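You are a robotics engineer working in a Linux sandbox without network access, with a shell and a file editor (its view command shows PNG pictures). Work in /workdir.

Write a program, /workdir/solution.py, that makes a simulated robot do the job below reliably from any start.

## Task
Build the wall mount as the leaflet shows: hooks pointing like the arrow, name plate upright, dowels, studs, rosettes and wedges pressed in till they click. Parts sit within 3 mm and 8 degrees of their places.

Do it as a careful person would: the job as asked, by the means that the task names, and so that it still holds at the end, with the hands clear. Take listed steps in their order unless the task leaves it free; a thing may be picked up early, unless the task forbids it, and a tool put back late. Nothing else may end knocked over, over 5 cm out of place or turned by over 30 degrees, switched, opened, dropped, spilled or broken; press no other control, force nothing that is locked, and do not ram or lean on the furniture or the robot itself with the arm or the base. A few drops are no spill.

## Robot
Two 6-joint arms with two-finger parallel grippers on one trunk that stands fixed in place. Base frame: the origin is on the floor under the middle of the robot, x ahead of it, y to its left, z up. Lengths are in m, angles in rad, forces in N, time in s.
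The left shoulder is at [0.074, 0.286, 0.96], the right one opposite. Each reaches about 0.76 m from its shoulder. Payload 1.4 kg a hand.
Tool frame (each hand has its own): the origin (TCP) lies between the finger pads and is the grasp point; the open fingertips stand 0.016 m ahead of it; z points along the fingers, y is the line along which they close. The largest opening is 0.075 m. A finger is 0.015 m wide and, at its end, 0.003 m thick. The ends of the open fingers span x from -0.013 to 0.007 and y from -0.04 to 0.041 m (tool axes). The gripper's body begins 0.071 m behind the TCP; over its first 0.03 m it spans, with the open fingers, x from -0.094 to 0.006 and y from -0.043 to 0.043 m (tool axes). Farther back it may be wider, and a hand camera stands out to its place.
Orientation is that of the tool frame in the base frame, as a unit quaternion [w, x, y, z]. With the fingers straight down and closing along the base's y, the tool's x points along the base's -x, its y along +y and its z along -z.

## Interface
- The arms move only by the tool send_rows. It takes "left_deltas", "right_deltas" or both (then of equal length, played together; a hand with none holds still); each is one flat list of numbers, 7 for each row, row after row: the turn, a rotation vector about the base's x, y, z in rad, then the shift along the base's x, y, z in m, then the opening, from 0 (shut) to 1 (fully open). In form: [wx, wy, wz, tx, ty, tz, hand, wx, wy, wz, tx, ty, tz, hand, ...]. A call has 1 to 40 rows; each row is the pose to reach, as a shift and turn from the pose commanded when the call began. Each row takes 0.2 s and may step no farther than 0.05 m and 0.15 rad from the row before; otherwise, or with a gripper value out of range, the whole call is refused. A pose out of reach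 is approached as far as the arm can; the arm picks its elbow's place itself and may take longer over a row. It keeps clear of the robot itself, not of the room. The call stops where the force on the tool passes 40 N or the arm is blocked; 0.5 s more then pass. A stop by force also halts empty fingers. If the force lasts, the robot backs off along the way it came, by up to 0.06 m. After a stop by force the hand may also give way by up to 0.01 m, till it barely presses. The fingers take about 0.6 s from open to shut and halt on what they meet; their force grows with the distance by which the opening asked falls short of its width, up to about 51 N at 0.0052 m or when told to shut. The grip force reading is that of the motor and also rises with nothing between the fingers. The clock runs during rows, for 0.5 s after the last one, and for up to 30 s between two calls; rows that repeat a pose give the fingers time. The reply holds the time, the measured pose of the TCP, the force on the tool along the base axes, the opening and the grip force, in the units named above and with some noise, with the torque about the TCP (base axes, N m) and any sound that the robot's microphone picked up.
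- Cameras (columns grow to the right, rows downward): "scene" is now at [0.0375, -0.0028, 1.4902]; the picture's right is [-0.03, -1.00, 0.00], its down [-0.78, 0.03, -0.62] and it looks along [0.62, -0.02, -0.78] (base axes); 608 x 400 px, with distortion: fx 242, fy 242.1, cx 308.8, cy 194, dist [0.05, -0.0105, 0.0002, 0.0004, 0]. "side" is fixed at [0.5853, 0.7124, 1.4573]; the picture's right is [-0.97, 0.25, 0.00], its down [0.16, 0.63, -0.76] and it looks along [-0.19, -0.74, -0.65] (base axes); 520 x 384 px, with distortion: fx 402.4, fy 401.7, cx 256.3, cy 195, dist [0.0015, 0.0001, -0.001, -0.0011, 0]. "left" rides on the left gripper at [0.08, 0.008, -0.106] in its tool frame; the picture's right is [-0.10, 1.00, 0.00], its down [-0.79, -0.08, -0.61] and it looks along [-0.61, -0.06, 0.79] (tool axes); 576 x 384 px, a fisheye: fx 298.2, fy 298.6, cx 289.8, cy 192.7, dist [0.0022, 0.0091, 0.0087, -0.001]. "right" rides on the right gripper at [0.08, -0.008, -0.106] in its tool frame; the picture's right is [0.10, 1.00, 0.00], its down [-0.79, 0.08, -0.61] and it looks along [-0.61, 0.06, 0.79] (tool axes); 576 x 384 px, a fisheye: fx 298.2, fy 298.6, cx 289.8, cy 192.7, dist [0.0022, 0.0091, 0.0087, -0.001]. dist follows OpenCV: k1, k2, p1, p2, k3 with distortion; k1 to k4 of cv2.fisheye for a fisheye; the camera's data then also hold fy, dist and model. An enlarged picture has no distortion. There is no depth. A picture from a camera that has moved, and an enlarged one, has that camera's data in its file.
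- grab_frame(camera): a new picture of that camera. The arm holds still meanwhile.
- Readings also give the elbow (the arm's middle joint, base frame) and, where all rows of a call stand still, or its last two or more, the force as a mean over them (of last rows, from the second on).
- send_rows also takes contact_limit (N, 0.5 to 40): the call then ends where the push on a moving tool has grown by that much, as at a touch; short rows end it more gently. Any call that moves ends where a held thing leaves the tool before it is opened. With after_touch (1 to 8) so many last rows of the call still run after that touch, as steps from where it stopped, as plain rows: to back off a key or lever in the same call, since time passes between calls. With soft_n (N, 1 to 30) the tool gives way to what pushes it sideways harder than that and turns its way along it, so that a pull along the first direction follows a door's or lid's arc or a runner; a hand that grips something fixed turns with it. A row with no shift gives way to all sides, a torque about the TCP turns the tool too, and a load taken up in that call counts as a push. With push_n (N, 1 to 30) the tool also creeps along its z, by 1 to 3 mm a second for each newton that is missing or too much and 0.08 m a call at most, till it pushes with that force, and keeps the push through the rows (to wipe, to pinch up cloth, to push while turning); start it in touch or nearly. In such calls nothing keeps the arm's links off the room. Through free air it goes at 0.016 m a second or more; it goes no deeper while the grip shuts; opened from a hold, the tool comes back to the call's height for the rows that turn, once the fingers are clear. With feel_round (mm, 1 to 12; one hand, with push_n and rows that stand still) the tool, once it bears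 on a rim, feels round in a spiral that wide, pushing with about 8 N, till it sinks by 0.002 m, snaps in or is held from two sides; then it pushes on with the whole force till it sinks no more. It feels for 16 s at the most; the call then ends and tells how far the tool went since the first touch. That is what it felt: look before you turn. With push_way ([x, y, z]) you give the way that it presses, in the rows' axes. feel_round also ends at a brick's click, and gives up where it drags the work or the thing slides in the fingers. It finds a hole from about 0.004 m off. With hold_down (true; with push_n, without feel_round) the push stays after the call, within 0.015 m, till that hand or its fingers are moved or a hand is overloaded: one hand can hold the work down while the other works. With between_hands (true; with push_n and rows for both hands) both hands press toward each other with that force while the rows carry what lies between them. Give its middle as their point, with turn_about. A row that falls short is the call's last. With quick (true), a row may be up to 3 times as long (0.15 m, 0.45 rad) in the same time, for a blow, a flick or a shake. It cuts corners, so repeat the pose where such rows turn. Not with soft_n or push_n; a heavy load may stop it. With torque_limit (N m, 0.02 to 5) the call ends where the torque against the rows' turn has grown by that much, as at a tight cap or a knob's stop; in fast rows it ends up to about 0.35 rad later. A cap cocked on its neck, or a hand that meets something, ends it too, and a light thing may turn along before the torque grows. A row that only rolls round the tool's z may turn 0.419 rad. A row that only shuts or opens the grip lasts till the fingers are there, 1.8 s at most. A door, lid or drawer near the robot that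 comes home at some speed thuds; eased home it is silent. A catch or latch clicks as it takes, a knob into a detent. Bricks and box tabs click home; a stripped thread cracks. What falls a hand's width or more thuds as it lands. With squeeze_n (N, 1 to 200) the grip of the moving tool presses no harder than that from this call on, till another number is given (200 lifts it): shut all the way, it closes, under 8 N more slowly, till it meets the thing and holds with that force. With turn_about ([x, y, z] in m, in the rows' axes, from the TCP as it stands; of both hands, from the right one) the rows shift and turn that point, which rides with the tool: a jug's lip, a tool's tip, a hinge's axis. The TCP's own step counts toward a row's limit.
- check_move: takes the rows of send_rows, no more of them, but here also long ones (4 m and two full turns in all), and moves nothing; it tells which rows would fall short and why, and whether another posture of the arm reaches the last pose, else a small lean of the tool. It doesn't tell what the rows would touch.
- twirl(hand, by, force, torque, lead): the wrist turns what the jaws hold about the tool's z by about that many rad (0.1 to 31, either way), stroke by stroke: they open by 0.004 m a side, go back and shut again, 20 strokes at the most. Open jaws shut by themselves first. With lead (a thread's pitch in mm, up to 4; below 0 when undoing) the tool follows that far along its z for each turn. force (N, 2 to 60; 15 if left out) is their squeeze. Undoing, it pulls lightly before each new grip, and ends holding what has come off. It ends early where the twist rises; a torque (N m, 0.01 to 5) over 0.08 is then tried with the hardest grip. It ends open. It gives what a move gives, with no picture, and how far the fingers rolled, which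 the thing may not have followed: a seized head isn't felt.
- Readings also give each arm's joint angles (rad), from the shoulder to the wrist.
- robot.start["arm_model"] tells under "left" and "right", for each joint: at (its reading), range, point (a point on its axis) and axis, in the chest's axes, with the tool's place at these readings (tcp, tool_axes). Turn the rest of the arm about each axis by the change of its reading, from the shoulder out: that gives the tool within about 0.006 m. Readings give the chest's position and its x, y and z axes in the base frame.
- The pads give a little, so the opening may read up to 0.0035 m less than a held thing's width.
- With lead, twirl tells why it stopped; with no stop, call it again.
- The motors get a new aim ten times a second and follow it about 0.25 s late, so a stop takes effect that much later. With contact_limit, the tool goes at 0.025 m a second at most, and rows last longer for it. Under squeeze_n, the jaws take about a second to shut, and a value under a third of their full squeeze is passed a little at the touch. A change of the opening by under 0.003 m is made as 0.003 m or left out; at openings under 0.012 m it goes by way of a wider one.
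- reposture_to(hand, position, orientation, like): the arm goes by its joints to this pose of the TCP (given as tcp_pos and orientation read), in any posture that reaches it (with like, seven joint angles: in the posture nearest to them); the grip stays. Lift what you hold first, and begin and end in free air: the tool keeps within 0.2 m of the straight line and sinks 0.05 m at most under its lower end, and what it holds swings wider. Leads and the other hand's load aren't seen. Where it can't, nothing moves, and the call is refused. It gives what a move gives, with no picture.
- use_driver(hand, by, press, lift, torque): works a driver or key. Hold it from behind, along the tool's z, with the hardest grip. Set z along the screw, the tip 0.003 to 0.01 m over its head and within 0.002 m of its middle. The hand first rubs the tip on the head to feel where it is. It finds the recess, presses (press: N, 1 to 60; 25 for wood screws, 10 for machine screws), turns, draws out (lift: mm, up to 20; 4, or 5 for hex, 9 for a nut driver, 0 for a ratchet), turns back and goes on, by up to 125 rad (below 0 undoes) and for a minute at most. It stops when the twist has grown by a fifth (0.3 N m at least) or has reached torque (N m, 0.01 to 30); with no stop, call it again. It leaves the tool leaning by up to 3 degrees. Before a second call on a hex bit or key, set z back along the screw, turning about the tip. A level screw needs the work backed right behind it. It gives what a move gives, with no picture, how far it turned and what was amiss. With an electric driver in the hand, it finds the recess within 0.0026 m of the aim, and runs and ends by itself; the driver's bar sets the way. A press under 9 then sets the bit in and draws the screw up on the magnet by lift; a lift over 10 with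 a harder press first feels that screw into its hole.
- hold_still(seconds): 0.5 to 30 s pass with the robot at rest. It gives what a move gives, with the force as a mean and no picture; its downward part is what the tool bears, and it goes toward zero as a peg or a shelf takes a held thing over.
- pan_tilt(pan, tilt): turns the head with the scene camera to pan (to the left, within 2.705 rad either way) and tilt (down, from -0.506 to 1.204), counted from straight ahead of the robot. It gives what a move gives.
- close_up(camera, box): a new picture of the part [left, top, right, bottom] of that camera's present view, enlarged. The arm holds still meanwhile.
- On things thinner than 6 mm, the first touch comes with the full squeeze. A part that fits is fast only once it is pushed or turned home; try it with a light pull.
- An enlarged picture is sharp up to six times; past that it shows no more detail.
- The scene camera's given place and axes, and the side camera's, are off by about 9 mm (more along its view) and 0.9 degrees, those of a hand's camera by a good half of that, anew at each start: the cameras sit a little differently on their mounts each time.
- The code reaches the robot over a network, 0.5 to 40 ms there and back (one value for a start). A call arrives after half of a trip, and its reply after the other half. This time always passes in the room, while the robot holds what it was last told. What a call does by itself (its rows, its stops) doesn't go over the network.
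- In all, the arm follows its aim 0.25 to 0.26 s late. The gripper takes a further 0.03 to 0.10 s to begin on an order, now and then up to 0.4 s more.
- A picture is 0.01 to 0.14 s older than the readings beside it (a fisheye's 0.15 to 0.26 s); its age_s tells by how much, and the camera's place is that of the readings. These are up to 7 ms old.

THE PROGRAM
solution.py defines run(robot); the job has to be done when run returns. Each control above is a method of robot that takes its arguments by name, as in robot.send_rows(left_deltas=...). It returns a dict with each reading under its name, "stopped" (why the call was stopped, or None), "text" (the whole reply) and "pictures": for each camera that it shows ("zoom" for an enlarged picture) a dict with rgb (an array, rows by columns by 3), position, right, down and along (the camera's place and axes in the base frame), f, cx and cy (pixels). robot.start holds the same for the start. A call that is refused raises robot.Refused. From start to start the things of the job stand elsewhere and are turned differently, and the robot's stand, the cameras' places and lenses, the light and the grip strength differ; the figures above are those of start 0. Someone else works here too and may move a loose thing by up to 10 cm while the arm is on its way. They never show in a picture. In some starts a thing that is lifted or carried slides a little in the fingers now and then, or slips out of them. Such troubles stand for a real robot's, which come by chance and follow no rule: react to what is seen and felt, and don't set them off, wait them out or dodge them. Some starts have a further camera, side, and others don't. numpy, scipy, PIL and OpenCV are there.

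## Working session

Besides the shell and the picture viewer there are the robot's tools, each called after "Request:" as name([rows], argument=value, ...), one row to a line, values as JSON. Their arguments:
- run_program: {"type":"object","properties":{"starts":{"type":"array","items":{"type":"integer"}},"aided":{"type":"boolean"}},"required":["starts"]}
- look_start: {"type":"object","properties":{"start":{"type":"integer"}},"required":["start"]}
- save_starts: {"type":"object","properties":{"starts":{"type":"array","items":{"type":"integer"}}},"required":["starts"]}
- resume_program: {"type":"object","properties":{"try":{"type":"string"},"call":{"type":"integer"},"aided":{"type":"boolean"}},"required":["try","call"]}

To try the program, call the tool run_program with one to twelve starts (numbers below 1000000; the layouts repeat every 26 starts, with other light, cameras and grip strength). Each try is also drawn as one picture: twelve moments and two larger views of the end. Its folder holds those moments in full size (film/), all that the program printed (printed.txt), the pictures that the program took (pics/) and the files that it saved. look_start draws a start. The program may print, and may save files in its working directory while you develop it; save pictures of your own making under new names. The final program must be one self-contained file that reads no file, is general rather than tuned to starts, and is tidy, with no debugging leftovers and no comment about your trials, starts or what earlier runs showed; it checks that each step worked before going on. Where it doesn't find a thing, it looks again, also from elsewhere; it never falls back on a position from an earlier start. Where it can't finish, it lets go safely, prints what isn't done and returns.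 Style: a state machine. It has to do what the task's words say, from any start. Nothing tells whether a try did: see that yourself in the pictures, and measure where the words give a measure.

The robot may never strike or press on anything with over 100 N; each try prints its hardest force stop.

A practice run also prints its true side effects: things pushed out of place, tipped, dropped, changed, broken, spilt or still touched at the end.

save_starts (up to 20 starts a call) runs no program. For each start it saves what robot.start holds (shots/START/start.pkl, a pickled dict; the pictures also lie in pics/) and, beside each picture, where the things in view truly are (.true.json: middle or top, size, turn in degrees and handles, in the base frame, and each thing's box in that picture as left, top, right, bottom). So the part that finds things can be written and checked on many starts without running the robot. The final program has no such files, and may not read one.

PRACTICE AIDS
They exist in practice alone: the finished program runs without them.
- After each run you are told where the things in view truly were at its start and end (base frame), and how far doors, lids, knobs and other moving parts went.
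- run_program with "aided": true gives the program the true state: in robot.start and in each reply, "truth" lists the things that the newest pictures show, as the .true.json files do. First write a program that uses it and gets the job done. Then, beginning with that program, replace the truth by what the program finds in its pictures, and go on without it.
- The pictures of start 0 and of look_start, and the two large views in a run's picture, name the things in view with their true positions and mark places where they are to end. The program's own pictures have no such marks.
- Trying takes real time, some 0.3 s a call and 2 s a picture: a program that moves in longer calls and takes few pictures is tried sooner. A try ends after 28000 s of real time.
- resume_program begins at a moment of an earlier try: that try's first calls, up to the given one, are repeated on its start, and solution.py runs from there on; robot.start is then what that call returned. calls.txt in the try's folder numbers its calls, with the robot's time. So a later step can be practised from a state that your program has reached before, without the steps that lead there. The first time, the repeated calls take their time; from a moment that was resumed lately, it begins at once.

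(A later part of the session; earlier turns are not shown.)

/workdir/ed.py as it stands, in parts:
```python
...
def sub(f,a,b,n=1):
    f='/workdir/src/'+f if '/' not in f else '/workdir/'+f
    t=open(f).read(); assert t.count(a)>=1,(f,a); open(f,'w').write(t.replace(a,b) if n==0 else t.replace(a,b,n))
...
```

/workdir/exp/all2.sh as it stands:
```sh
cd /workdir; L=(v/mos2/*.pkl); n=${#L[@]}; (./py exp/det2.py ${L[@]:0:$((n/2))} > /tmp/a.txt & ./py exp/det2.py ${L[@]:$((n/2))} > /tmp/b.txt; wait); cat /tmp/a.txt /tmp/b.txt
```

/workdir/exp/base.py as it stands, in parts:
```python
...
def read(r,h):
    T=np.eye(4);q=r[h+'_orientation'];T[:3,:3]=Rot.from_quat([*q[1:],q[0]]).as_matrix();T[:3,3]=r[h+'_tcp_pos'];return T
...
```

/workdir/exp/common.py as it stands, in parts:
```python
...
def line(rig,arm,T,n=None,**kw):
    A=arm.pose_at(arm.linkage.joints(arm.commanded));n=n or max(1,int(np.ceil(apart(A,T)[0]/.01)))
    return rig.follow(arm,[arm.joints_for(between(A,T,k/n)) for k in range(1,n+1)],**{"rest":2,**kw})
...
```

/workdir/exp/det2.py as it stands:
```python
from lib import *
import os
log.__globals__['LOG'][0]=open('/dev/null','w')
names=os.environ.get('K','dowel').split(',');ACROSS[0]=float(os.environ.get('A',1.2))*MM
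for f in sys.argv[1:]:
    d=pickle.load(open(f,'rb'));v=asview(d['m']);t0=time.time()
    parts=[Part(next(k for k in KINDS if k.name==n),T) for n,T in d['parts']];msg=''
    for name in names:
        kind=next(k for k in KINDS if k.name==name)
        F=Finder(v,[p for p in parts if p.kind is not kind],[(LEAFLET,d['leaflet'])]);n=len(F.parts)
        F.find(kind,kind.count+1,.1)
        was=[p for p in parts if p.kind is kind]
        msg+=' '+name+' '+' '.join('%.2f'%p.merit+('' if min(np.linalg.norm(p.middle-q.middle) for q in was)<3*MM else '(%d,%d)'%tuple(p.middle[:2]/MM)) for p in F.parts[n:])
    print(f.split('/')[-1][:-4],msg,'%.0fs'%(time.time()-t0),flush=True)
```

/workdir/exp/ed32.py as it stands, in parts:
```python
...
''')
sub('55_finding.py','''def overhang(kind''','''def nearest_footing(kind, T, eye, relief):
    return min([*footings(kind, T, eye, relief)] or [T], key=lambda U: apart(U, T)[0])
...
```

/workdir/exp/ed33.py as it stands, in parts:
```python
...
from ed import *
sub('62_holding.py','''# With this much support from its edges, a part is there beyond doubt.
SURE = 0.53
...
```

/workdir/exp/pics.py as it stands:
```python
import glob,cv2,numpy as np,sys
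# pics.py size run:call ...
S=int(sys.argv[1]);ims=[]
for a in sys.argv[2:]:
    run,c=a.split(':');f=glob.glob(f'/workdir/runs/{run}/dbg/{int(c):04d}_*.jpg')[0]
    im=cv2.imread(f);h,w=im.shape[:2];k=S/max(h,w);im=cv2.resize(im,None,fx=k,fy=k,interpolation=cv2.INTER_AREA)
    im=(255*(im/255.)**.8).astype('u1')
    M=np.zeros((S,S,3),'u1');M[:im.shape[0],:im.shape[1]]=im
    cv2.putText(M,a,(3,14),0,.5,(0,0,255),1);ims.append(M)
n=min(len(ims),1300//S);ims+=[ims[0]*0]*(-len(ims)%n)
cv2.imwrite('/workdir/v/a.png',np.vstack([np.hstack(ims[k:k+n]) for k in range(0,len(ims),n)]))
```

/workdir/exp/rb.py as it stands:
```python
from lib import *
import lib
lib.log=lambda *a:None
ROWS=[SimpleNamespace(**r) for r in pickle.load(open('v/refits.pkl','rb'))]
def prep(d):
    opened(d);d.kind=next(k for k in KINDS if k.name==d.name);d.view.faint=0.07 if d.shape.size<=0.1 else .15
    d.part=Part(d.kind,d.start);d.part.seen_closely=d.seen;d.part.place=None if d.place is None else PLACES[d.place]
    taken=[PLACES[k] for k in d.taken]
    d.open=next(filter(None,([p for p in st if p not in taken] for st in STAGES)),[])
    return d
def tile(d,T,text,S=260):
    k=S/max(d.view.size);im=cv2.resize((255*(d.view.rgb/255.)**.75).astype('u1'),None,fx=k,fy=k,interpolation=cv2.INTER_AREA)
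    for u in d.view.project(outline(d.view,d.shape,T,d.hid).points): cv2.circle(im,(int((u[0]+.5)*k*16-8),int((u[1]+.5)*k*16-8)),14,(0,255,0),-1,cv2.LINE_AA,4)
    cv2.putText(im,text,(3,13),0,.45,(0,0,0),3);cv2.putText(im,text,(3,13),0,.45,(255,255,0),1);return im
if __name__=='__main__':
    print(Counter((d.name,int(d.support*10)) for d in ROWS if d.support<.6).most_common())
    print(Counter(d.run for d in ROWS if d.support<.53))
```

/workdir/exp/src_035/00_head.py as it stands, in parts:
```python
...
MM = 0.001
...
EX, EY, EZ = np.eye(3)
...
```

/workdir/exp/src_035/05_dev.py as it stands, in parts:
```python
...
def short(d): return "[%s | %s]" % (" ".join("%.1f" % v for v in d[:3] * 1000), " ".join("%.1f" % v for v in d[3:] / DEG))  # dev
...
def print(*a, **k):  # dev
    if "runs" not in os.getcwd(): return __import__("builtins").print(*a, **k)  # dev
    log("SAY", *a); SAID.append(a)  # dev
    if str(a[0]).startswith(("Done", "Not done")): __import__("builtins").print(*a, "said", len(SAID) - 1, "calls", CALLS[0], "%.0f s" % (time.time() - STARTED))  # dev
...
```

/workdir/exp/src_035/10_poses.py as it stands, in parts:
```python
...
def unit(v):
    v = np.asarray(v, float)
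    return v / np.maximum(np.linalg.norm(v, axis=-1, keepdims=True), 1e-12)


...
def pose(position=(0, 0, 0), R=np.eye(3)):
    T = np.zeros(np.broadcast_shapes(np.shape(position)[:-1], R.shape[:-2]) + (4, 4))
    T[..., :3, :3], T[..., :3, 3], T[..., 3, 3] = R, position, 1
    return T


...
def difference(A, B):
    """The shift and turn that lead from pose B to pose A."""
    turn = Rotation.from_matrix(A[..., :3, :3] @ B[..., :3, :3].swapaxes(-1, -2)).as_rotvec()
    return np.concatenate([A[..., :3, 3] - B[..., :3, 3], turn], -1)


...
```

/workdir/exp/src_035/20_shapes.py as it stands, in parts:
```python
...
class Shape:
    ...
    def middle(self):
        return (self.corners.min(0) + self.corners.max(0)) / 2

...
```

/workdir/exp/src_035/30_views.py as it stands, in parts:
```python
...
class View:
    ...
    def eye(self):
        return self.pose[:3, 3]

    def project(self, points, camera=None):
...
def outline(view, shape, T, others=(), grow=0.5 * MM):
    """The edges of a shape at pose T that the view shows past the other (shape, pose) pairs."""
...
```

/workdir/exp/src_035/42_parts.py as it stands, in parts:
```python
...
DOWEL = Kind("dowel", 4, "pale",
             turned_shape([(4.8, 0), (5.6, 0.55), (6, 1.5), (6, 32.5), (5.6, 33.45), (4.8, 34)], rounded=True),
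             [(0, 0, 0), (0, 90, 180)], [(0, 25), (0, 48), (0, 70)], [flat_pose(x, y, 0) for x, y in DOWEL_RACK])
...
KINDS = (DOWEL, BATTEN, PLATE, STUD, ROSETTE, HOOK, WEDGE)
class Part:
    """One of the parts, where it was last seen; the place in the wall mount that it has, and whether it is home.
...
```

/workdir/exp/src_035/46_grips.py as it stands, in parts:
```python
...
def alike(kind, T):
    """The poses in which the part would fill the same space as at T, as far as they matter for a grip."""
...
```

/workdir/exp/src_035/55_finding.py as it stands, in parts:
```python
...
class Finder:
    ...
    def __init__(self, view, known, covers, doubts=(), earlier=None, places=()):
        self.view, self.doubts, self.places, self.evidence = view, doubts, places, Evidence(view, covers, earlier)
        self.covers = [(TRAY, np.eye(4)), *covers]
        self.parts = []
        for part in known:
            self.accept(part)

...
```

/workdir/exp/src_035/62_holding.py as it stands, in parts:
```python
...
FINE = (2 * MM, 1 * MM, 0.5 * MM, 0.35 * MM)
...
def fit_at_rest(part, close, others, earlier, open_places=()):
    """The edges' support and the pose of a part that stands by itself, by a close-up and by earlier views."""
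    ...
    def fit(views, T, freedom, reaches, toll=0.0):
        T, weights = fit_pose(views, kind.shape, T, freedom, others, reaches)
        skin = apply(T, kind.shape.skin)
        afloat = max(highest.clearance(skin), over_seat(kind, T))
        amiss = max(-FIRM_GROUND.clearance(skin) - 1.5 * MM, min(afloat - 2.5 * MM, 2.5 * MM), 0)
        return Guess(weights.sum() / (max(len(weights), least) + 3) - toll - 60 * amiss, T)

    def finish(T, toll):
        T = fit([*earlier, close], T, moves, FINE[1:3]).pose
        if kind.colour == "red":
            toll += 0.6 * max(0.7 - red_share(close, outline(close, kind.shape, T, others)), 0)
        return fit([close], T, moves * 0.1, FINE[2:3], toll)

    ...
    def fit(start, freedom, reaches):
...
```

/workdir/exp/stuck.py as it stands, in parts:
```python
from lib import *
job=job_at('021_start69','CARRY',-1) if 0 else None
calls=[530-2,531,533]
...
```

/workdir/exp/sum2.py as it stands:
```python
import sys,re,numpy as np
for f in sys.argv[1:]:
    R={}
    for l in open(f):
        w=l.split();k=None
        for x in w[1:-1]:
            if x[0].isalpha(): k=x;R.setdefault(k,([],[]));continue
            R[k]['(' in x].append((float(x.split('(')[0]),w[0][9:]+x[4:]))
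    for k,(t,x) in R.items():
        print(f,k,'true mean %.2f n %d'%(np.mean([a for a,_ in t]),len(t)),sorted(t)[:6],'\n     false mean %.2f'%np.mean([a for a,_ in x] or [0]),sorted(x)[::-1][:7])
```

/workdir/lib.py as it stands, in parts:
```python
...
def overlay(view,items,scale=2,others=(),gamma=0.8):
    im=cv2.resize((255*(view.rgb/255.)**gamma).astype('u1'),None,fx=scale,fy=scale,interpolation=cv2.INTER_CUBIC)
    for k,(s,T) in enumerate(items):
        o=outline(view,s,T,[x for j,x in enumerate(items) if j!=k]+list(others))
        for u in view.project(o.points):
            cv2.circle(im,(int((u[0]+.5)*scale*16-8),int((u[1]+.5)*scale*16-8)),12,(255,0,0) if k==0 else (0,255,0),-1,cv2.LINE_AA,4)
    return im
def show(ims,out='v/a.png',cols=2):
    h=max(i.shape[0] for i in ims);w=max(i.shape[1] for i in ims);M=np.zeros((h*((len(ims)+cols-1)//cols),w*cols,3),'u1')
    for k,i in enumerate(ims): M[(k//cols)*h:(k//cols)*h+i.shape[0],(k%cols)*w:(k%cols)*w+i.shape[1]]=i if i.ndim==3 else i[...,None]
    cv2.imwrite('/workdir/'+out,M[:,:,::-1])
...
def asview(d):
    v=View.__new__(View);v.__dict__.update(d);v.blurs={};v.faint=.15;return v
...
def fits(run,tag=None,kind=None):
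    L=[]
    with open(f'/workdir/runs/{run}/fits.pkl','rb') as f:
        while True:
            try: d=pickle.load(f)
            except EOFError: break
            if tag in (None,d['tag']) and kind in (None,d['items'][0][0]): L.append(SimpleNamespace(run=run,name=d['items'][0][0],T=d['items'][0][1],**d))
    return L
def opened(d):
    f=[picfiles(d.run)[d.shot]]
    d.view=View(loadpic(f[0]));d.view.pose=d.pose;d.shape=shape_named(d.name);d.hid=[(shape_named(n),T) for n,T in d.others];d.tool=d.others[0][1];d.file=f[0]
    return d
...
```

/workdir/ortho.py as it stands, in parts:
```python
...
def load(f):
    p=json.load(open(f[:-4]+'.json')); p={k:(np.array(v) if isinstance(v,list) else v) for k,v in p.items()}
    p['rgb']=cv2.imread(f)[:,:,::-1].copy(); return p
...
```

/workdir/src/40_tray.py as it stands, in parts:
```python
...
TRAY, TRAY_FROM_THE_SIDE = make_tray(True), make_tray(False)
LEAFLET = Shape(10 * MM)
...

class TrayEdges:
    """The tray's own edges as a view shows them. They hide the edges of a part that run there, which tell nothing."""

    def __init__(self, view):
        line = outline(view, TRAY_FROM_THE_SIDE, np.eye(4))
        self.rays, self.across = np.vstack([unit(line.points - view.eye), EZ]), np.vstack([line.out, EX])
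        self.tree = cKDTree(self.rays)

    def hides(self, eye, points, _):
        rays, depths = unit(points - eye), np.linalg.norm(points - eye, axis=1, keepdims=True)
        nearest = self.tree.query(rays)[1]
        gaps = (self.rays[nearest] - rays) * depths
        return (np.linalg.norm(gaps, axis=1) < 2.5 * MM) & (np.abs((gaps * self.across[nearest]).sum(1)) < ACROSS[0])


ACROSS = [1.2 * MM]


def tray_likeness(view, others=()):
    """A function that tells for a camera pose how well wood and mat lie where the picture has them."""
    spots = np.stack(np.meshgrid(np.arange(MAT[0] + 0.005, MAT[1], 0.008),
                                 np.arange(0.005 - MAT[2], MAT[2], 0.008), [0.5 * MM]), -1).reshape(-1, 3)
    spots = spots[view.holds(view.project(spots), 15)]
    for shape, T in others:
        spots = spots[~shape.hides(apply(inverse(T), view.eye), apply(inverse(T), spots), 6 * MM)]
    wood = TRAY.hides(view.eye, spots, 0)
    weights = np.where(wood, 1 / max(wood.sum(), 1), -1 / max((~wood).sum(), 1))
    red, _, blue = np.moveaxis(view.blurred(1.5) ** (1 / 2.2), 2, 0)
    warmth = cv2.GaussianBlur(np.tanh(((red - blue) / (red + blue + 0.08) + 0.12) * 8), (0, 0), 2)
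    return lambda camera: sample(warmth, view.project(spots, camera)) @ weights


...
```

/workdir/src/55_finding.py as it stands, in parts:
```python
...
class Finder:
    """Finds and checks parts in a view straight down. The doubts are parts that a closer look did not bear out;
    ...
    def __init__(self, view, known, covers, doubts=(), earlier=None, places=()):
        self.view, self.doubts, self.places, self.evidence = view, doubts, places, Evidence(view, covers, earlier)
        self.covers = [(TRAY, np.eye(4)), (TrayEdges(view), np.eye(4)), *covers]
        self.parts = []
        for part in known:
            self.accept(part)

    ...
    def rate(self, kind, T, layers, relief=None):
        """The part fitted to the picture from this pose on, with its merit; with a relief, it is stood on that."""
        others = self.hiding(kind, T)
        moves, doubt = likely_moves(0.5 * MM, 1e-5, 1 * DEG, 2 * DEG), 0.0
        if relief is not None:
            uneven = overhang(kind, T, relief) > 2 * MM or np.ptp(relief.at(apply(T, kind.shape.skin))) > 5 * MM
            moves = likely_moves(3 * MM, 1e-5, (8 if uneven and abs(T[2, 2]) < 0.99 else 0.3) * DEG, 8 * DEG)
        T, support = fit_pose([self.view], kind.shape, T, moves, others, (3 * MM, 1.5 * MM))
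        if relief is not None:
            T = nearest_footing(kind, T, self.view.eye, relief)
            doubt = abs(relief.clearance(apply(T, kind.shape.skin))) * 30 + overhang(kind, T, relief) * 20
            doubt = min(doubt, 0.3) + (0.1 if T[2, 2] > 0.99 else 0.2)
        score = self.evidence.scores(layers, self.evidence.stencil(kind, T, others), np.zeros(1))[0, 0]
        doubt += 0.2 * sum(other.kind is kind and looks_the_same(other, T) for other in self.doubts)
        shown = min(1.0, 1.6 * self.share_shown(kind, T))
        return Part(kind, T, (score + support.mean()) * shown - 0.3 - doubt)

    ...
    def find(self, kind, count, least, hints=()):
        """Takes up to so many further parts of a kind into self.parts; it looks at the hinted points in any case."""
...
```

```bash
cd /workdir && pkill -f det2.py; cat /tmp/a.txt /tmp/b.txt > /tmp/base2.txt; wc -l /tmp/base2.txt; python3 exp/sum2.py /tmp/base2.txt; for r in 021_start69 035_start46; do echo $r; grep -E "^found dowel|^refit dowel" runs/$r/log.txt | head -12 | cut -c1-110; done; ./py - <<'E'
from lib import *
ims=[]
for r,c in (('021_start69',(.126,-.294)),('035_start46',(-.146,-.425)),('032_start118',(-.168,-.39))):
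    d=pickle.load(open(f'v/mos2/{r}.pkl','rb'));v=asview(d['m'])
    parts=[Part(next(k for k in KINDS if k.name==n),T) for n,T in d['parts']]
    for a in (0,1.2):
        ACROSS[0]=a*MM
        F=Finder(v,[p for p in parts if p.kind is not DOWEL],[(LEAFLET,d['leaflet'])]);n=len(F.parts);F.find(DOWEL,4,.1)
        p=min(F.parts[n:],key=lambda p:np.linalg.norm(p.middle[:2]-c));print(r,a,p.middle/MM,p.pose[:3,2],p.merit)
        im=overlay(v,[(DOWEL.shape,p.pose)],4,gamma=1)
        u=(v.project(p.middle)*4).astype(int);ims.append(im[u[1]-200:u[1]+200,u[0]-200:u[0]+200])
show(ims[::2]+ims[1::2],cols=3)
E
```

```text
37 /tmp/base2.txt
/tmp/base2.txt batten true mean 1.22 n 74 [(0.99, '53'), (1.01, '105'), (1.03, '27'), (1.03, '79'), (1.09, '62'), (1.13, '116')] 
     false mean 0.00 []
/tmp/base2.txt hook true mean 1.19 n 148 [(0.68, '20'), (0.77, '61'), (0.78, '22'), (0.88, '113'), (0.88, '87'), (0.94, '62')] 
     false mean 0.37 [(0.61, '53(-213,11)'), (0.53, '27(-213,11)'), (0.47, '55(-21,241)'), (0.47, '116(-74,251)'), (0.47, '110(-184,25)'), (0.44, '83(-60,-230)'), (0.44, '58(-187,25)')]
/tmp/base2.txt plate true mean 1.22 n 35 [(0.17, '40'), (0.51, '118'), (1.11, '110'), (1.13, '58'), (1.16, '105'), (1.18, '79')] 
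     false mean 0.33 [(0.64, '79(-66,-166)'), (0.6, '66(-228,-74)'), (0.53, '97(-70,-165)'), (0.52, '92(-231,-76)'), (0.5, '71(-69,-166)'), (0.48, '112(-212,584)'), (0.4, '40(-228,-73)')]
/tmp/base2.txt wedge true mean 1.54 n 148 [(1.15, '60'), (1.18, '24'), (1.2, '34'), (1.28, '112'), (1.32, '62'), (1.39, '88')] 
     false mean 0.18 [(0.29, '28(-27,-232)'), (0.25, '60(-3,-225)'), (0.24, '61(-20,-230)'), (0.22, '87(-29,-232)'), (0.16, '53(43,-408)'), (0.14, '79(39,-408)'), (0.14, '27(20,-407)')]
/tmp/base2.txt rosette true mean 1.38 n 74 [(0.96, '116'), (1.07, '113'), (1.11, '59'), (1.11, '61'), (1.12, '87'), (1.18, '22')] 
     false mean 0.00 []
/tmp/base2.txt stud true mean 1.13 n 74 [(0.87, '52'), (0.89, '61'), (0.92, '87'), (0.97, '88'), (0.99, '113'), (0.99, '113')] 
     false mean 0.20 [(0.76, '118(-218,-96)'), (0.28, '79(-52,-173)'), (0.25, '83(-55,-175)'), (0.23, '52(-54,-172)'), (0.22, '116(-56,-171)'), (0.19, '110(-51,-176)'), (0.18, '82(-54,-175)')]
021_start69
found dowel 0.946 [ -19.3 -417.9   17. ] [-0. -0.  1.] 0.007
found dowel 1.061 [ 118.  -291.2   17. ] [-0.  0.  1.] 0.017
found dowel 0.978 [-159.2 -415.    17. ] [-0.  0.  1.] 0.043
found dowel 1.108 [-171.3 -194.1   17. ] [0. 0. 1.] 0.018
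refit dowel [0.3 -0.3 0.1 | 0.3 0.2 -0.0] 0.701 at [ -19.  -418.1    0.1]
refit dowel [-0.3 0.3 0.5 | -0.1 -0.2 0.0] 0.721 at [ -19.2 -417.9    0.5]
refit dowel [0.3 0.3 -0.0 | -0.1 -0.0 -0.0] 0.901 at [-171.  -193.8   -0. ]
refit dowel [0.0 -0.0 0.0 | -0.0 0.0 -0.0] 0.884 at [-170.9 -193.9    0. ]
refit dowel [0.0 -0.1 0.0 | -0.1 0.2 0.0] 0.852 at [-159.2 -415.     0. ]
refit dowel [0.1 -0.1 0.2 | -0.0 -0.0 -0.0] 0.844 at [-159.1 -415.1    0.2]
refit dowel [0.5 -0.1 -0.1 | 0.1 0.1 0.0] 0.883 at [ 118.5 -291.2   -0.1]
refit dowel [-0.0 0.0 0.0 | -0.2 -0.2 -0.0] 0.886 at [ 118.5 -291.2   -0.1]
035_start46
found dowel 0.897 [  70.9 -412.2   17. ] [0. 0. 1.] 0.012
found dowel 1.144 [ 133.1 -114.1    6. ] [-0. -0.  1.] -0.007
found dowel 1.112 [-124.  -203.1   17. ] [-0.  0.  1.] 0.055
found dowel 0.944 [-153.1 -418.    17. ] [-0.  0.  1.] 0.007
refit dowel [-0.0 0.1 0.3 | -0.0 0.5 0.0] 0.709 at [  70.9 -412.1    0.3]
refit dowel [-0.5 -0.1 0.3 | 0.0 -0.1 0.0] 0.734 at [  70.4 -412.2    0.6]
refit dowel [0.0 -0.3 -0.1 | 0.0 0.0 -0.0] 0.836 at [-124.  -203.4   -0.1]
refit dowel [-0.5 0.8 0.5 | -0.1 0.1 0.0] 0.783 at [-124.6 -202.6    0.4]
refit dowel [0.3 0.2 -0.1 | -0.0 0.0 0.0] 0.851 at [-152.7 -417.8   -0.1]
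refit dowel [0.1 0.1 -0.1 | 0.1 0.0 0.0] 0.843 at [-152.6 -417.7   -0.2]
refit dowel [0.2 0.4 0.0 | -0.1 -0.1 -0.0] 0.786 at [ 133.3 -113.7  -11. ]
refit dowel [-0.6 -0.2 0.3 | -0.1 -0.1 0.0] 0.808 at [ 132.8 -114.   -10.7]
    dowel [0.95]
    dowel [1.06]
    dowel [0.98]
    dowel [1.11]
021_start69 0 [ 117.9762 -291.182    17.0076] [-0.0015  0.0004  1.    ] 1.0608055108004981
    dowel [0.95]
    dowel [1.05]
    dowel [0.94]
    dowel [1.11]
021_start69 1.2 [ 126.7889 -294.8761    6.0004] [-0.0001 -0.0001  1.    ] 1.049327146595625
    dowel [0.9]
    dowel [1.14]
    dowel [1.11]
    dowel [0.94]
035_start46 0 [-153.1084 -418.0331   17.0067] [-0.0013  0.0005  1.    ] 0.943701323391668
    dowel [0.91]
    dowel [1.16]
    dowel [1.11]
    dowel [0.93]
035_start46 1.2 [-146.6782 -425.6104    6.0102] [0.0015 0.0015 1.    ] 0.9336662027938423
    dowel [1.01, 0.77]
    dowel [0.87, 0.77]
    dowel [0.83, 0.77, 0.17, 0.09, 0.07, 0.06, 0.05, 0.04, 0.01, -0.05]
    dowel [0.77, 0.31, 0.17, 0.09, 0.07, 0.06, 0.05, 0.04, 0.01, -0.05]
032_start118 0 [-174.04   -385.0221   17.005 ] [0.001  0.0004 1.    ] 0.7662912787147915
    dowel [1.01, 0.68]
    dowel [0.88, 0.68]
    dowel [0.84, 0.68, 0.17, 0.09, 0.07, 0.06, 0.05, 0.04, 0.01, -0.05]
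    dowel [0.68, 0.31, 0.17, 0.09, 0.07, 0.06, 0.05, 0.04, 0.01, -0.05, 0.93, 0.27]
032_start118 1.2 [-168.8855 -390.0648   17.4327] [-0.2564  0.3372  0.9059] 0.9275650569518229
```

View /workdir/v/a.png

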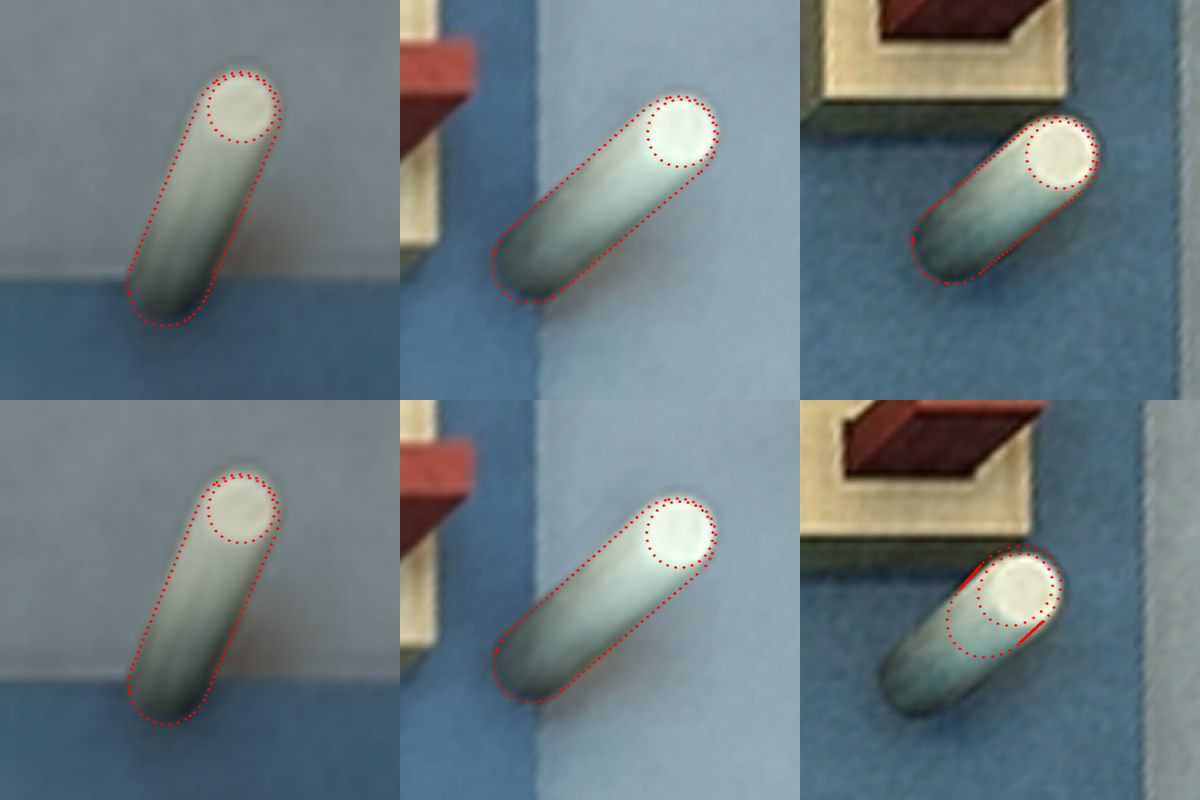

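```bash
cd /workdir && A=0 timeout 400 bash exp/all2.sh > /tmp/new0.txt; python3 exp/sum2.py /tmp/new0.txt; grep -E "start(48|71)" /tmp/new0.txt
```

```text
/tmp/new0.txt dowel true mean 1.08 n 216 [(0.65, '65'), (0.74, '48'), (0.77, '118'), (0.78, '59'), (0.81, '58'), (0.82, '56')] 
     false mean 0.41 [(0.72, '48(131,-233)'), (0.65, '71(-58,170)'), (0.64, '79(-208,8)'), (0.57, '53(-207,8)'), (0.56, '105(-209,8)'), (0.53, '27(-207,8)'), (0.53, '110(-107,225)')]
016_start71  dowel 1.05 1.01 0.98 0.97 0.65(-58,170) 4s
035_start48  dowel 0.98 0.92 0.83 0.74 0.72(131,-233) 4s
```

```bash
cd /workdir && python3 - <<'E'
import sys,re; sys.path.insert(0,'/workdir')
from ed import *
s=open('src/40_tray.py').read()
a=s.index('class TrayEdges');b=s.index('def tray_likeness(')
s=s[:a]+'''class TrayEdges:
    """The tray's own edges as a view shows them; a cleat's are much like a dowel's."""

    def __init__(self, view):
        self.eye, line = view.eye, outline(view, TRAY_FROM_THE_SIDE, np.eye(4))
        self.rays, self.across = np.vstack([unit(line.points - self.eye), EZ]), np.vstack([line.out, EX])
        self.tree = cKDTree(self.rays)

    def share_of(self, line):
        """The share of a part's outline that runs along them."""
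        rays, depths = unit(line.points - self.eye), np.linalg.norm(line.points - self.eye, axis=1)
        nearest = self.tree.query(rays, 3)[1]
        gaps, across = (self.rays[nearest] - rays[:, None]) * depths[:, None, None], self.across[nearest]
        along = (np.linalg.norm(gaps, axis=2) < 2.6 * MM) & (np.abs((gaps * across).sum(2)) < 1.2 * MM)
        return (along & (np.abs((across * line.out[:, None]).sum(2)) > 0.9)).any(1).sum() / (len(rays) + 1)


'''+s[b:]
open('src/40_tray.py','w').write(s)
sub('55_finding.py','''        self.covers = [(TRAY, np.eye(4)), (TrayEdges(view), np.eye(4)), *covers]''','''        self.covers = [(TRAY, np.eye(4)), *covers]''')
E
sed -i 's/;ACROSS\[0\]=float(os.environ.get(.A.,1.2))\*MM//' exp/det2.py
timeout 500 ./py - <<'E'
from lib import *
R={}
for f in sorted(glob.glob('v/mos2/*.pkl')):
    d=pickle.load(open(f,'rb'));v=asview(d['m']);E=TrayEdges(v)
    for n,T in d['parts']:
        k=next(k for k in KINDS if k.name==n);R.setdefault(n,[]).append((round(E.share_of(outline(v,k.shape,T,[(TRAY,np.eye(4))])),2),f[16:-4],tuple((T[:3,3]/MM).round().astype(int).tolist())))
for n in R: print(n,sorted(R[n])[::-1][:5])
R={}
for run in sorted(r.split('/')[-1] for p in ('035','033','032') for r in glob.glob(f'runs/{p}_*')):
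    for d in fits(run,'refit'):
        opened(d);s=TrayEdges(d.view).share_of(outline(d.view,d.shape,d.T,d.hid))
        R.setdefault(d.name,[]).append((round(float(s),2),run[9:],d.call))
for n in R: print(n,len(R[n]),[r for r in sorted(R[n])[::-1] if r[1]!='48' or n!='dowel'][:8])
print([(r[0],r[2]) for r in R['dowel'] if r[1]=='48'])
E
```

```text
batten [(np.float64(0.04), '88', (90, 413, 0)), (np.float64(0.04), '62', (90, 413, 0)), (np.float64(0.02), '47', (-193, -405, 0)), (np.float64(0.02), '46', (-116, -256, 0)), (np.float64(0.02), '21', (-193, -405, 0))]
hook [(np.float64(0.14), '68', (-151, 339, 0)), (np.float64(0.14), '54', (-192, 84, 0)), (np.float64(0.14), '28', (-192, 84, 0)), (np.float64(0.11), '48', (-14, 349, 0)), (np.float64(0.1), '35', (-28, 345, 0))]
plate [(np.float64(0.08), '92', (-208, -81, 1)), (np.float64(0.06), '118', (-227, -75, 32)), (np.float64(0.05), '64', (-188, -21, 0)), (np.float64(0.05), '38', (-188, -21, 0)), (np.float64(0.05), '116', (-188, -21, 0))]
wedge [(np.float64(0.17), '68', (65, -378, 0)), (np.float64(0.15), '40', (65, -378, 0)), (np.float64(0.13), '92', (65, -378, 0)), (np.float64(0.13), '79', (65, -378, 0)), (np.float64(0.13), '70', (65, -378, 0))]
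rosette [(np.float64(0.37), '83', (-158, 155, 2)), (np.float64(0.33), '57', (-158, 155, 2)), (np.float64(0.31), '31', (-158, 155, 2)), (np.float64(0.31), '109', (-158, 155, 2)), (np.float64(0.2), '28', (-114, 313, 1))]
stud [(np.float64(0.12), '20', (-145, -313, 0)), (np.float64(0.1), '46', (-145, -313, 0)), (np.float64(0.09), '54', (-179, -158, 0)), (np.float64(0.08), '60', (-179, -352, 0)), (np.float64(0.08), '138', (-179, -352, 0))]
dowel [(np.float64(0.47), '48', (-74, 164, 21)), (np.float64(0.19), '22', (-169, -356, 0)), (np.float64(0.18), '48', (-169, -356, 0)), (np.float64(0.09), '79', (-192, -396, 0)), (np.float64(0.09), '54', (-171, -360, 0))]Traceback (most recent call last):
  File "<stdin>", line 11, in <module>
  File "/workdir/src/40_tray.py", line 69, in share_of
    gaps, across = (self.rays[nearest] - rays[:, None]) * depths[:, None, None], self.across[nearest]
                    ~~~~~~~~~^^^^^^^^^
IndexError: index 1 is out of bounds for axis 0 with size 1
```

```bash
cd /workdir && python3 - <<'E'
import sys,re; sys.path.insert(0,'/workdir')
from ed import *
sub('40_tray.py','np.vstack([unit(line.points - self.eye), EZ]), np.vstack([line.out, EX])','np.vstack([unit(line.points - self.eye), EZ, EZ, EZ]), np.vstack([line.out, np.eye(3)])')
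E
timeout 560 ./py - <<'E'
from lib import *
R={}
for run in sorted(r.split('/')[-1] for p in ('035','033','032') for r in glob.glob(f'runs/{p}_*')):
    for d in fits(run,'refit'):
        if d.name not in('dowel','hook'): continue
        opened(d);s=TrayEdges(d.view).share_of(outline(d.view,d.shape,d.T,d.hid))
        R.setdefault(d.name,[]).append((round(float(s),2),run[9:],d.call))
for n in R: print(n,len(R[n]),[r for r in sorted(R[n])[::-1] if r[1]!='48' or n!='dowel'][:12])
print([(r[0],r[2]) for r in R['dowel'] if r[1]=='48'])
E
python3 exp/pics.py 260 035_start48:146 035_start48:167 035_start48:185 035_start48:213 035_start48:216 035_start48:222 035_start48:231 035_start48:237 035_start48:240 035_start48:256
```

```text
dowel 214 [(0.39, '21', 51), (0.35, '47', 51), (0.29, '47', 48), (0.28, '22', 120), (0.26, '21', 48), (0.24, '138', 85), (0.22, '118', 152), (0.21, '118', 149), (0.2, '116', 50), (0.2, '116', 47), (0.19, '20', 83), (0.18, '24', 79)]
hook 389 [(0.26, '31', 777), (0.26, '138', 657), (0.25, '38', 689), (0.25, '35', 525), (0.19, '35', 528), (0.16, '31', 789), (0.15, '112', 1128), (0.13, '31', 669), (0.12, '48', 721), (0.12, '20', 732), (0.1, '48', 581), (0.1, '47', 743)]
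[(0.1, 47), (0.06, 50), (0.0, 77), (0.08, 80), (0.0, 111), (0.0, 114), (0.35, 146), (0.31, 149), (0.05, 158), (0.57, 167), (0.48, 185), (0.06, 204), (0.63, 213), (0.24, 216), (0.52, 219), (0.63, 222), (0.56, 231), (0.58, 234), (0.54, 237), (0.67, 240), (0.83, 253), (0.7, 256), (0.81, 259), (0.63, 262), (0.0, 277), (0.0, 280), (0.0, 283)]
```

View /workdir/v/a.png

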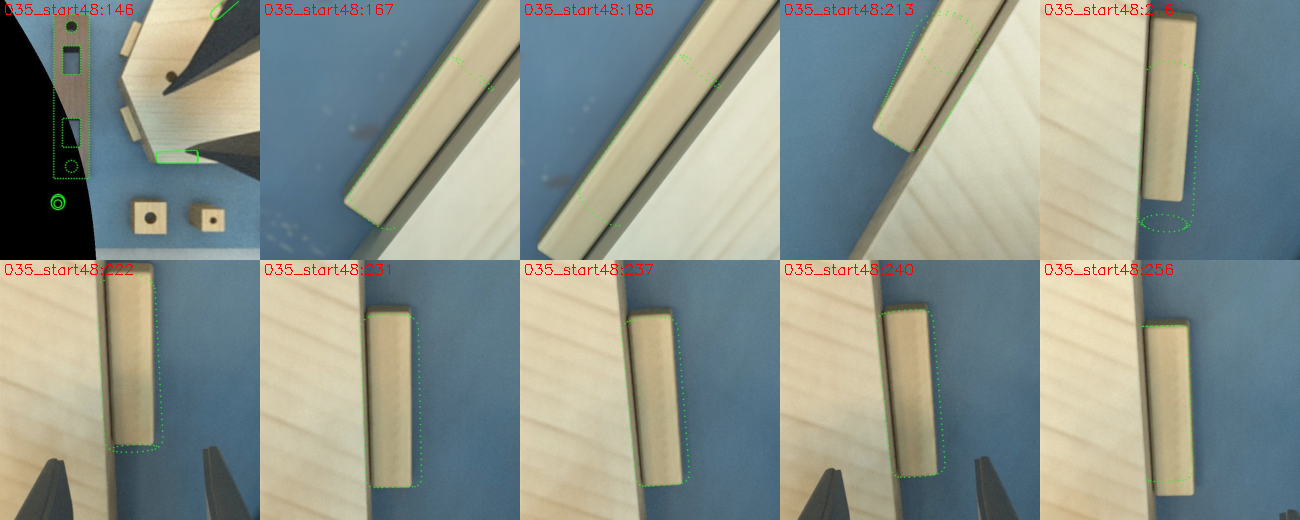

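```bash
cd /workdir && python3 - <<'E'
import sys,re; sys.path.insert(0,'/workdir')
from ed import *
s=open('src/40_tray.py').read()
a=s.index('class TrayEdges');b=s.index('def tray_likeness(')
s=s[:a]+'''class TrayEdges:
    """The tray's own edges as a view shows them. Those of a cleat are easily taken for a dowel's."""

    def __init__(self, view):
        self.eye, line = view.eye, outline(view, TRAY_FROM_THE_SIDE, np.eye(4))
        self.rays = np.vstack([unit(line.points - self.eye), EZ, EZ, EZ])
        self.across = np.vstack([line.out, np.eye(3)])
        self.tree = cKDTree(self.rays)

    def doubt(self, line):
        """How much more of an outline runs along them than may do so by chance."""
        rays, depths = unit(line.points - self.eye), np.linalg.norm(line.points - self.eye, axis=1)
        nearest = self.tree.query(rays, 3)[1]
        gaps, across = (self.rays[nearest] - rays[:, None]) * depths[:, None, None], self.across[nearest]
        along = (np.linalg.norm(gaps, axis=2) < 2.6 * MM) & (np.abs((gaps * across).sum(2)) < 1.2 * MM)
        along &= np.abs((across * line.out[:, None]).sum(2)) > 0.9
        return max(along.any(1).sum() / (len(rays) + 1) - 0.25, 0)


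'''+s[b:]
open('src/40_tray.py','w').write(s)
sub('55_finding.py','''        self.covers = [(TRAY, np.eye(4)), *covers]''','''        self.covers, self.tray_edges = [(TRAY, np.eye(4)), *covers], TrayEdges(view)''')
sub('55_finding.py','''        shown = min(1.0, 1.6''','''        if kind is DOWEL:
            doubt += 1.5 * self.tray_edges.doubt(outline(self.view, kind.shape, T, others))
        shown = min(1.0, 1.6''')
sub('62_holding.py','''        return fit([close], T, moves * 0.1, FINE[2:3], toll)''','''        if kind is DOWEL and not part.place:
            toll += TrayEdges(close).doubt(outline(close, kind.shape, T, others))
        return fit([close], T, moves * 0.1, FINE[2:3], toll)''')
E
timeout 300 bash exp/all2.sh > /tmp/new.txt; python3 exp/sum2.py /tmp/new.txt; grep -E "start(48|71)" /tmp/new.txt; cat exp/rb4.py; ./py exp/mkbench.py 035 033 032
```

```text
/tmp/new.txt dowel true mean 1.08 n 215 [(0.65, '65'), (0.77, '118'), (0.78, '59'), (0.81, '58'), (0.82, '56'), (0.83, '116')] 
     false mean 0.42 [(0.72, '48(131,-233)'), (0.64, '79(-208,8)'), (0.57, '53(-207,8)'), (0.56, '105(-209,8)'), (0.53, '27(-207,8)'), (0.53, '110(-107,225)'), (0.52, '55(-66,225)')]
016_start71  dowel 1.05 1.01 0.98 0.97 0.43(-110,226) 4s
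035_start48  dowel 0.98 0.92 0.83 0.72(131,-233) 0.47(-111,226) 4s
sys_path=__import__('sys').path.insert(0,'exp')
from rb import *
from multiprocessing import Pool
cv2.setNumThreads(1)
lo,hi=float(sys.argv[1]),float(sys.argv[2])
def one(i):
    d=prep(SimpleNamespace(**ROWS[i].__dict__));t=time.process_time()
    s,T=fit_at_rest(d.part,d.view,d.hid,[],d.open);t=time.process_time()-t
    e=difference(alike(d.kind,T),d.T);e=e[np.linalg.norm(e[:,3:],axis=1).argmin()]
    return i,s,T,t,e,tile(d,T,'%s %d %s %.2f>%.2f'%(d.run.split('start')[1],d.call,d.name[:1],d.support,s),185)
I=[i for i,d in enumerate(ROWS) if lo<=d.support<hi and (d.support<.62 or i%4==0) and (len(sys.argv)<4 or d.name in sys.argv[3].split(','))]
R=Pool(2).map(one,I,1);pickle.dump([r[:5] for r in R],open('v/rb4.pkl','wb'))
print(len(R),'time mean %.1f max %.1f'%(np.mean([r[3] for r in R]),max(r[3] for r in R)))
ims=[r[5] for r in R if hi<.5 or np.linalg.norm(r[4][:3])>MM or np.linalg.norm(r[4][3:])>3*DEG]
print(len(ims))
for k in range(0,len(ims),49): show(ims[k:k+49],'v/b%d.png'%(k//49),7)
1472 175
```

```bash
cd /workdir && cat > exp/rb7.py <<'E'
sys_path=__import__('sys').path.insert(0,'exp')
from rb import *
from multiprocessing import Pool
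cv2.setNumThreads(1)
want={('21',51),('47',51),('47',48),('22',120),('21',48),('138',85)}
def one(i):
    d=prep(SimpleNamespace(**ROWS[i].__dict__))
    s,T=fit_at_rest(d.part,d.view,d.hid,[],d.open)
    e=difference(alike(d.kind,T),d.T);e=e[np.linalg.norm(e[:,3:],axis=1).argmin()]
    return '%s %d %.2f>%.2f %s'%(d.run[9:],d.call,d.support,s,short(e))
I=[i for i,d in enumerate(ROWS) if d.name=='dowel' and ((d.run[9:],d.call) in want or d.run[9:]=='48' and 140<d.call<270 or d.support<.7)]
print('\n'.join(Pool(2).map(one,I,1)))
E
timeout 560 ./py exp/rb7.py
```

```text
105 82 0.70>0.70 [0.0 0.0 0.0 | 0.0 0.0 0.0]
109 69 0.69>0.69 [0.0 0.0 0.0 | 0.0 -0.0 -0.0]
113 93 0.68>0.68 [0.0 0.0 0.0 | 0.0 0.0 0.0]
113 164 0.69>0.69 [0.0 0.0 0.0 | 0.0 0.0 0.0]
116 94 0.66>0.69 [1.2 0.8 -0.2 | 0.5 -0.7 0.0]
116 139 0.68>0.68 [0.0 0.0 0.0 | 0.0 0.0 0.0]
116 178 0.70>0.76 [1.1 -0.5 -0.3 | -0.2 -0.5 0.0]
118 49 0.69>0.69 [0.0 0.0 0.0 | 0.0 0.0 0.0]
21 48 0.76>0.76 [0.0 0.0 0.0 | 0.0 0.0 0.0]
21 51 0.73>0.58 [-0.2 0.2 0.0 | 0.2 0.2 -0.0]
22 120 0.68>0.68 [0.0 0.0 0.0 | 0.0 0.0 0.0]
22 136 0.65>0.65 [0.0 0.0 0.0 | 0.0 0.0 0.0]
22 150 0.65>0.65 [0.0 0.0 0.0 | 0.0 0.0 0.0]
23 49 0.69>0.69 [0.0 0.0 0.0 | 0.0 0.0 0.0]
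24 146 0.55>0.75 [1.4 0.3 -0.1 | -0.1 -0.2 -0.0]
138 85 0.79>0.86 [1.3 0.4 -0.1 | 0.1 -0.2 0.0]
31 52 0.58>0.54 [-0.1 0.2 3.8 | -0.5 -0.3 -0.5]
31 61 0.68>0.68 [0.0 0.0 0.0 | 0.0 0.0 0.0]
31 189 0.69>0.76 [-0.2 0.0 -0.0 | 0.0 1.0 -0.0]
38 50 0.65>0.68 [0.0 -1.1 -0.2 | -0.7 0.1 -0.0]
38 79 0.68>0.68 [0.0 0.0 0.0 | 0.0 0.0 0.0]
38 114 0.63>0.63 [0.0 0.0 0.0 | 0.0 0.0 0.0]
38 117 0.70>0.70 [0.0 0.0 -0.0 | -0.0 0.2 -0.0]
38 149 0.70>0.70 [0.0 0.0 0.0 | 0.0 0.0 0.0]
38 152 0.69>0.77 [1.2 -0.6 -0.2 | -0.4 -0.8 0.0]
47 48 0.76>0.72 [0.0 0.0 0.0 | 0.0 0.0 0.0]
47 51 0.75>0.65 [0.4 -0.4 -0.0 | -0.5 -0.5 0.0]
47 78 0.69>0.69 [0.0 0.0 0.0 | 0.0 0.0 0.0]
47 194 0.60>0.60 [0.0 0.0 0.0 | -0.0 0.0 0.0]
47 225 0.64>0.64 [0.0 0.0 0.0 | -0.0 0.0 -0.0]
47 228 0.61>0.61 [-0.0 -0.0 0.1 | 0.1 0.0 0.0]
48 80 0.66>0.74 [0.7 -1.6 -0.2 | -1.3 -0.6 0.0]
48 146 0.39>0.29 [0.0 0.0 0.0 | 0.0 0.0 0.0]
48 149 0.34>0.30 [-12.2 -0.6 -2.6 | -3.1 -0.9 1.2]
48 158 0.24>0.24 [0.0 0.0 0.0 | 8.1 15.6 43.1]
48 167 0.45>0.27 [-2.8 -0.2 -0.5 | 1.1 -0.1 0.1]
48 185 0.47>0.25 [0.0 0.0 0.0 | -0.0 -0.1 0.0]
48 204 0.18>0.18 [0.0 0.0 0.0 | 0.0 0.0 0.0]
48 213 0.42>0.21 [-16.6 -6.6 2.1 | -0.0 8.6 2.5]
48 216 0.37>0.37 [0.0 0.0 0.0 | 1.3 0.6 1.4]
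48 219 0.41>0.30 [-6.5 -1.4 -0.7 | 2.5 -0.2 2.2]
48 222 0.42>0.26 [3.8 2.8 -2.5 | 14.7 -6.0 11.3]
48 231 0.49>0.26 [1.7 0.4 -5.0 | 11.2 -8.4 4.5]
48 234 0.47>0.18 [6.7 -7.5 2.4 | 7.4 3.9 2.7]
48 237 0.51>0.25 [3.2 1.2 -1.4 | 0.9 -2.6 0.3]
48 240 0.56>0.30 [2.9 1.5 2.8 | -0.7 1.0 -0.2]
48 253 0.51>0.21 [10.2 -6.2 0.7 | 0.5 -0.3 1.3]
48 256 0.64>0.18 [-11.4 -3.1 9.5 | 2.9 -6.2 1.5]
48 259 0.45>0.24 [3.6 -7.7 6.4 | 7.6 0.7 10.8]
48 262 0.52>0.31 [-4.4 11.2 -0.8 | 0.5 -2.6 0.0]
```

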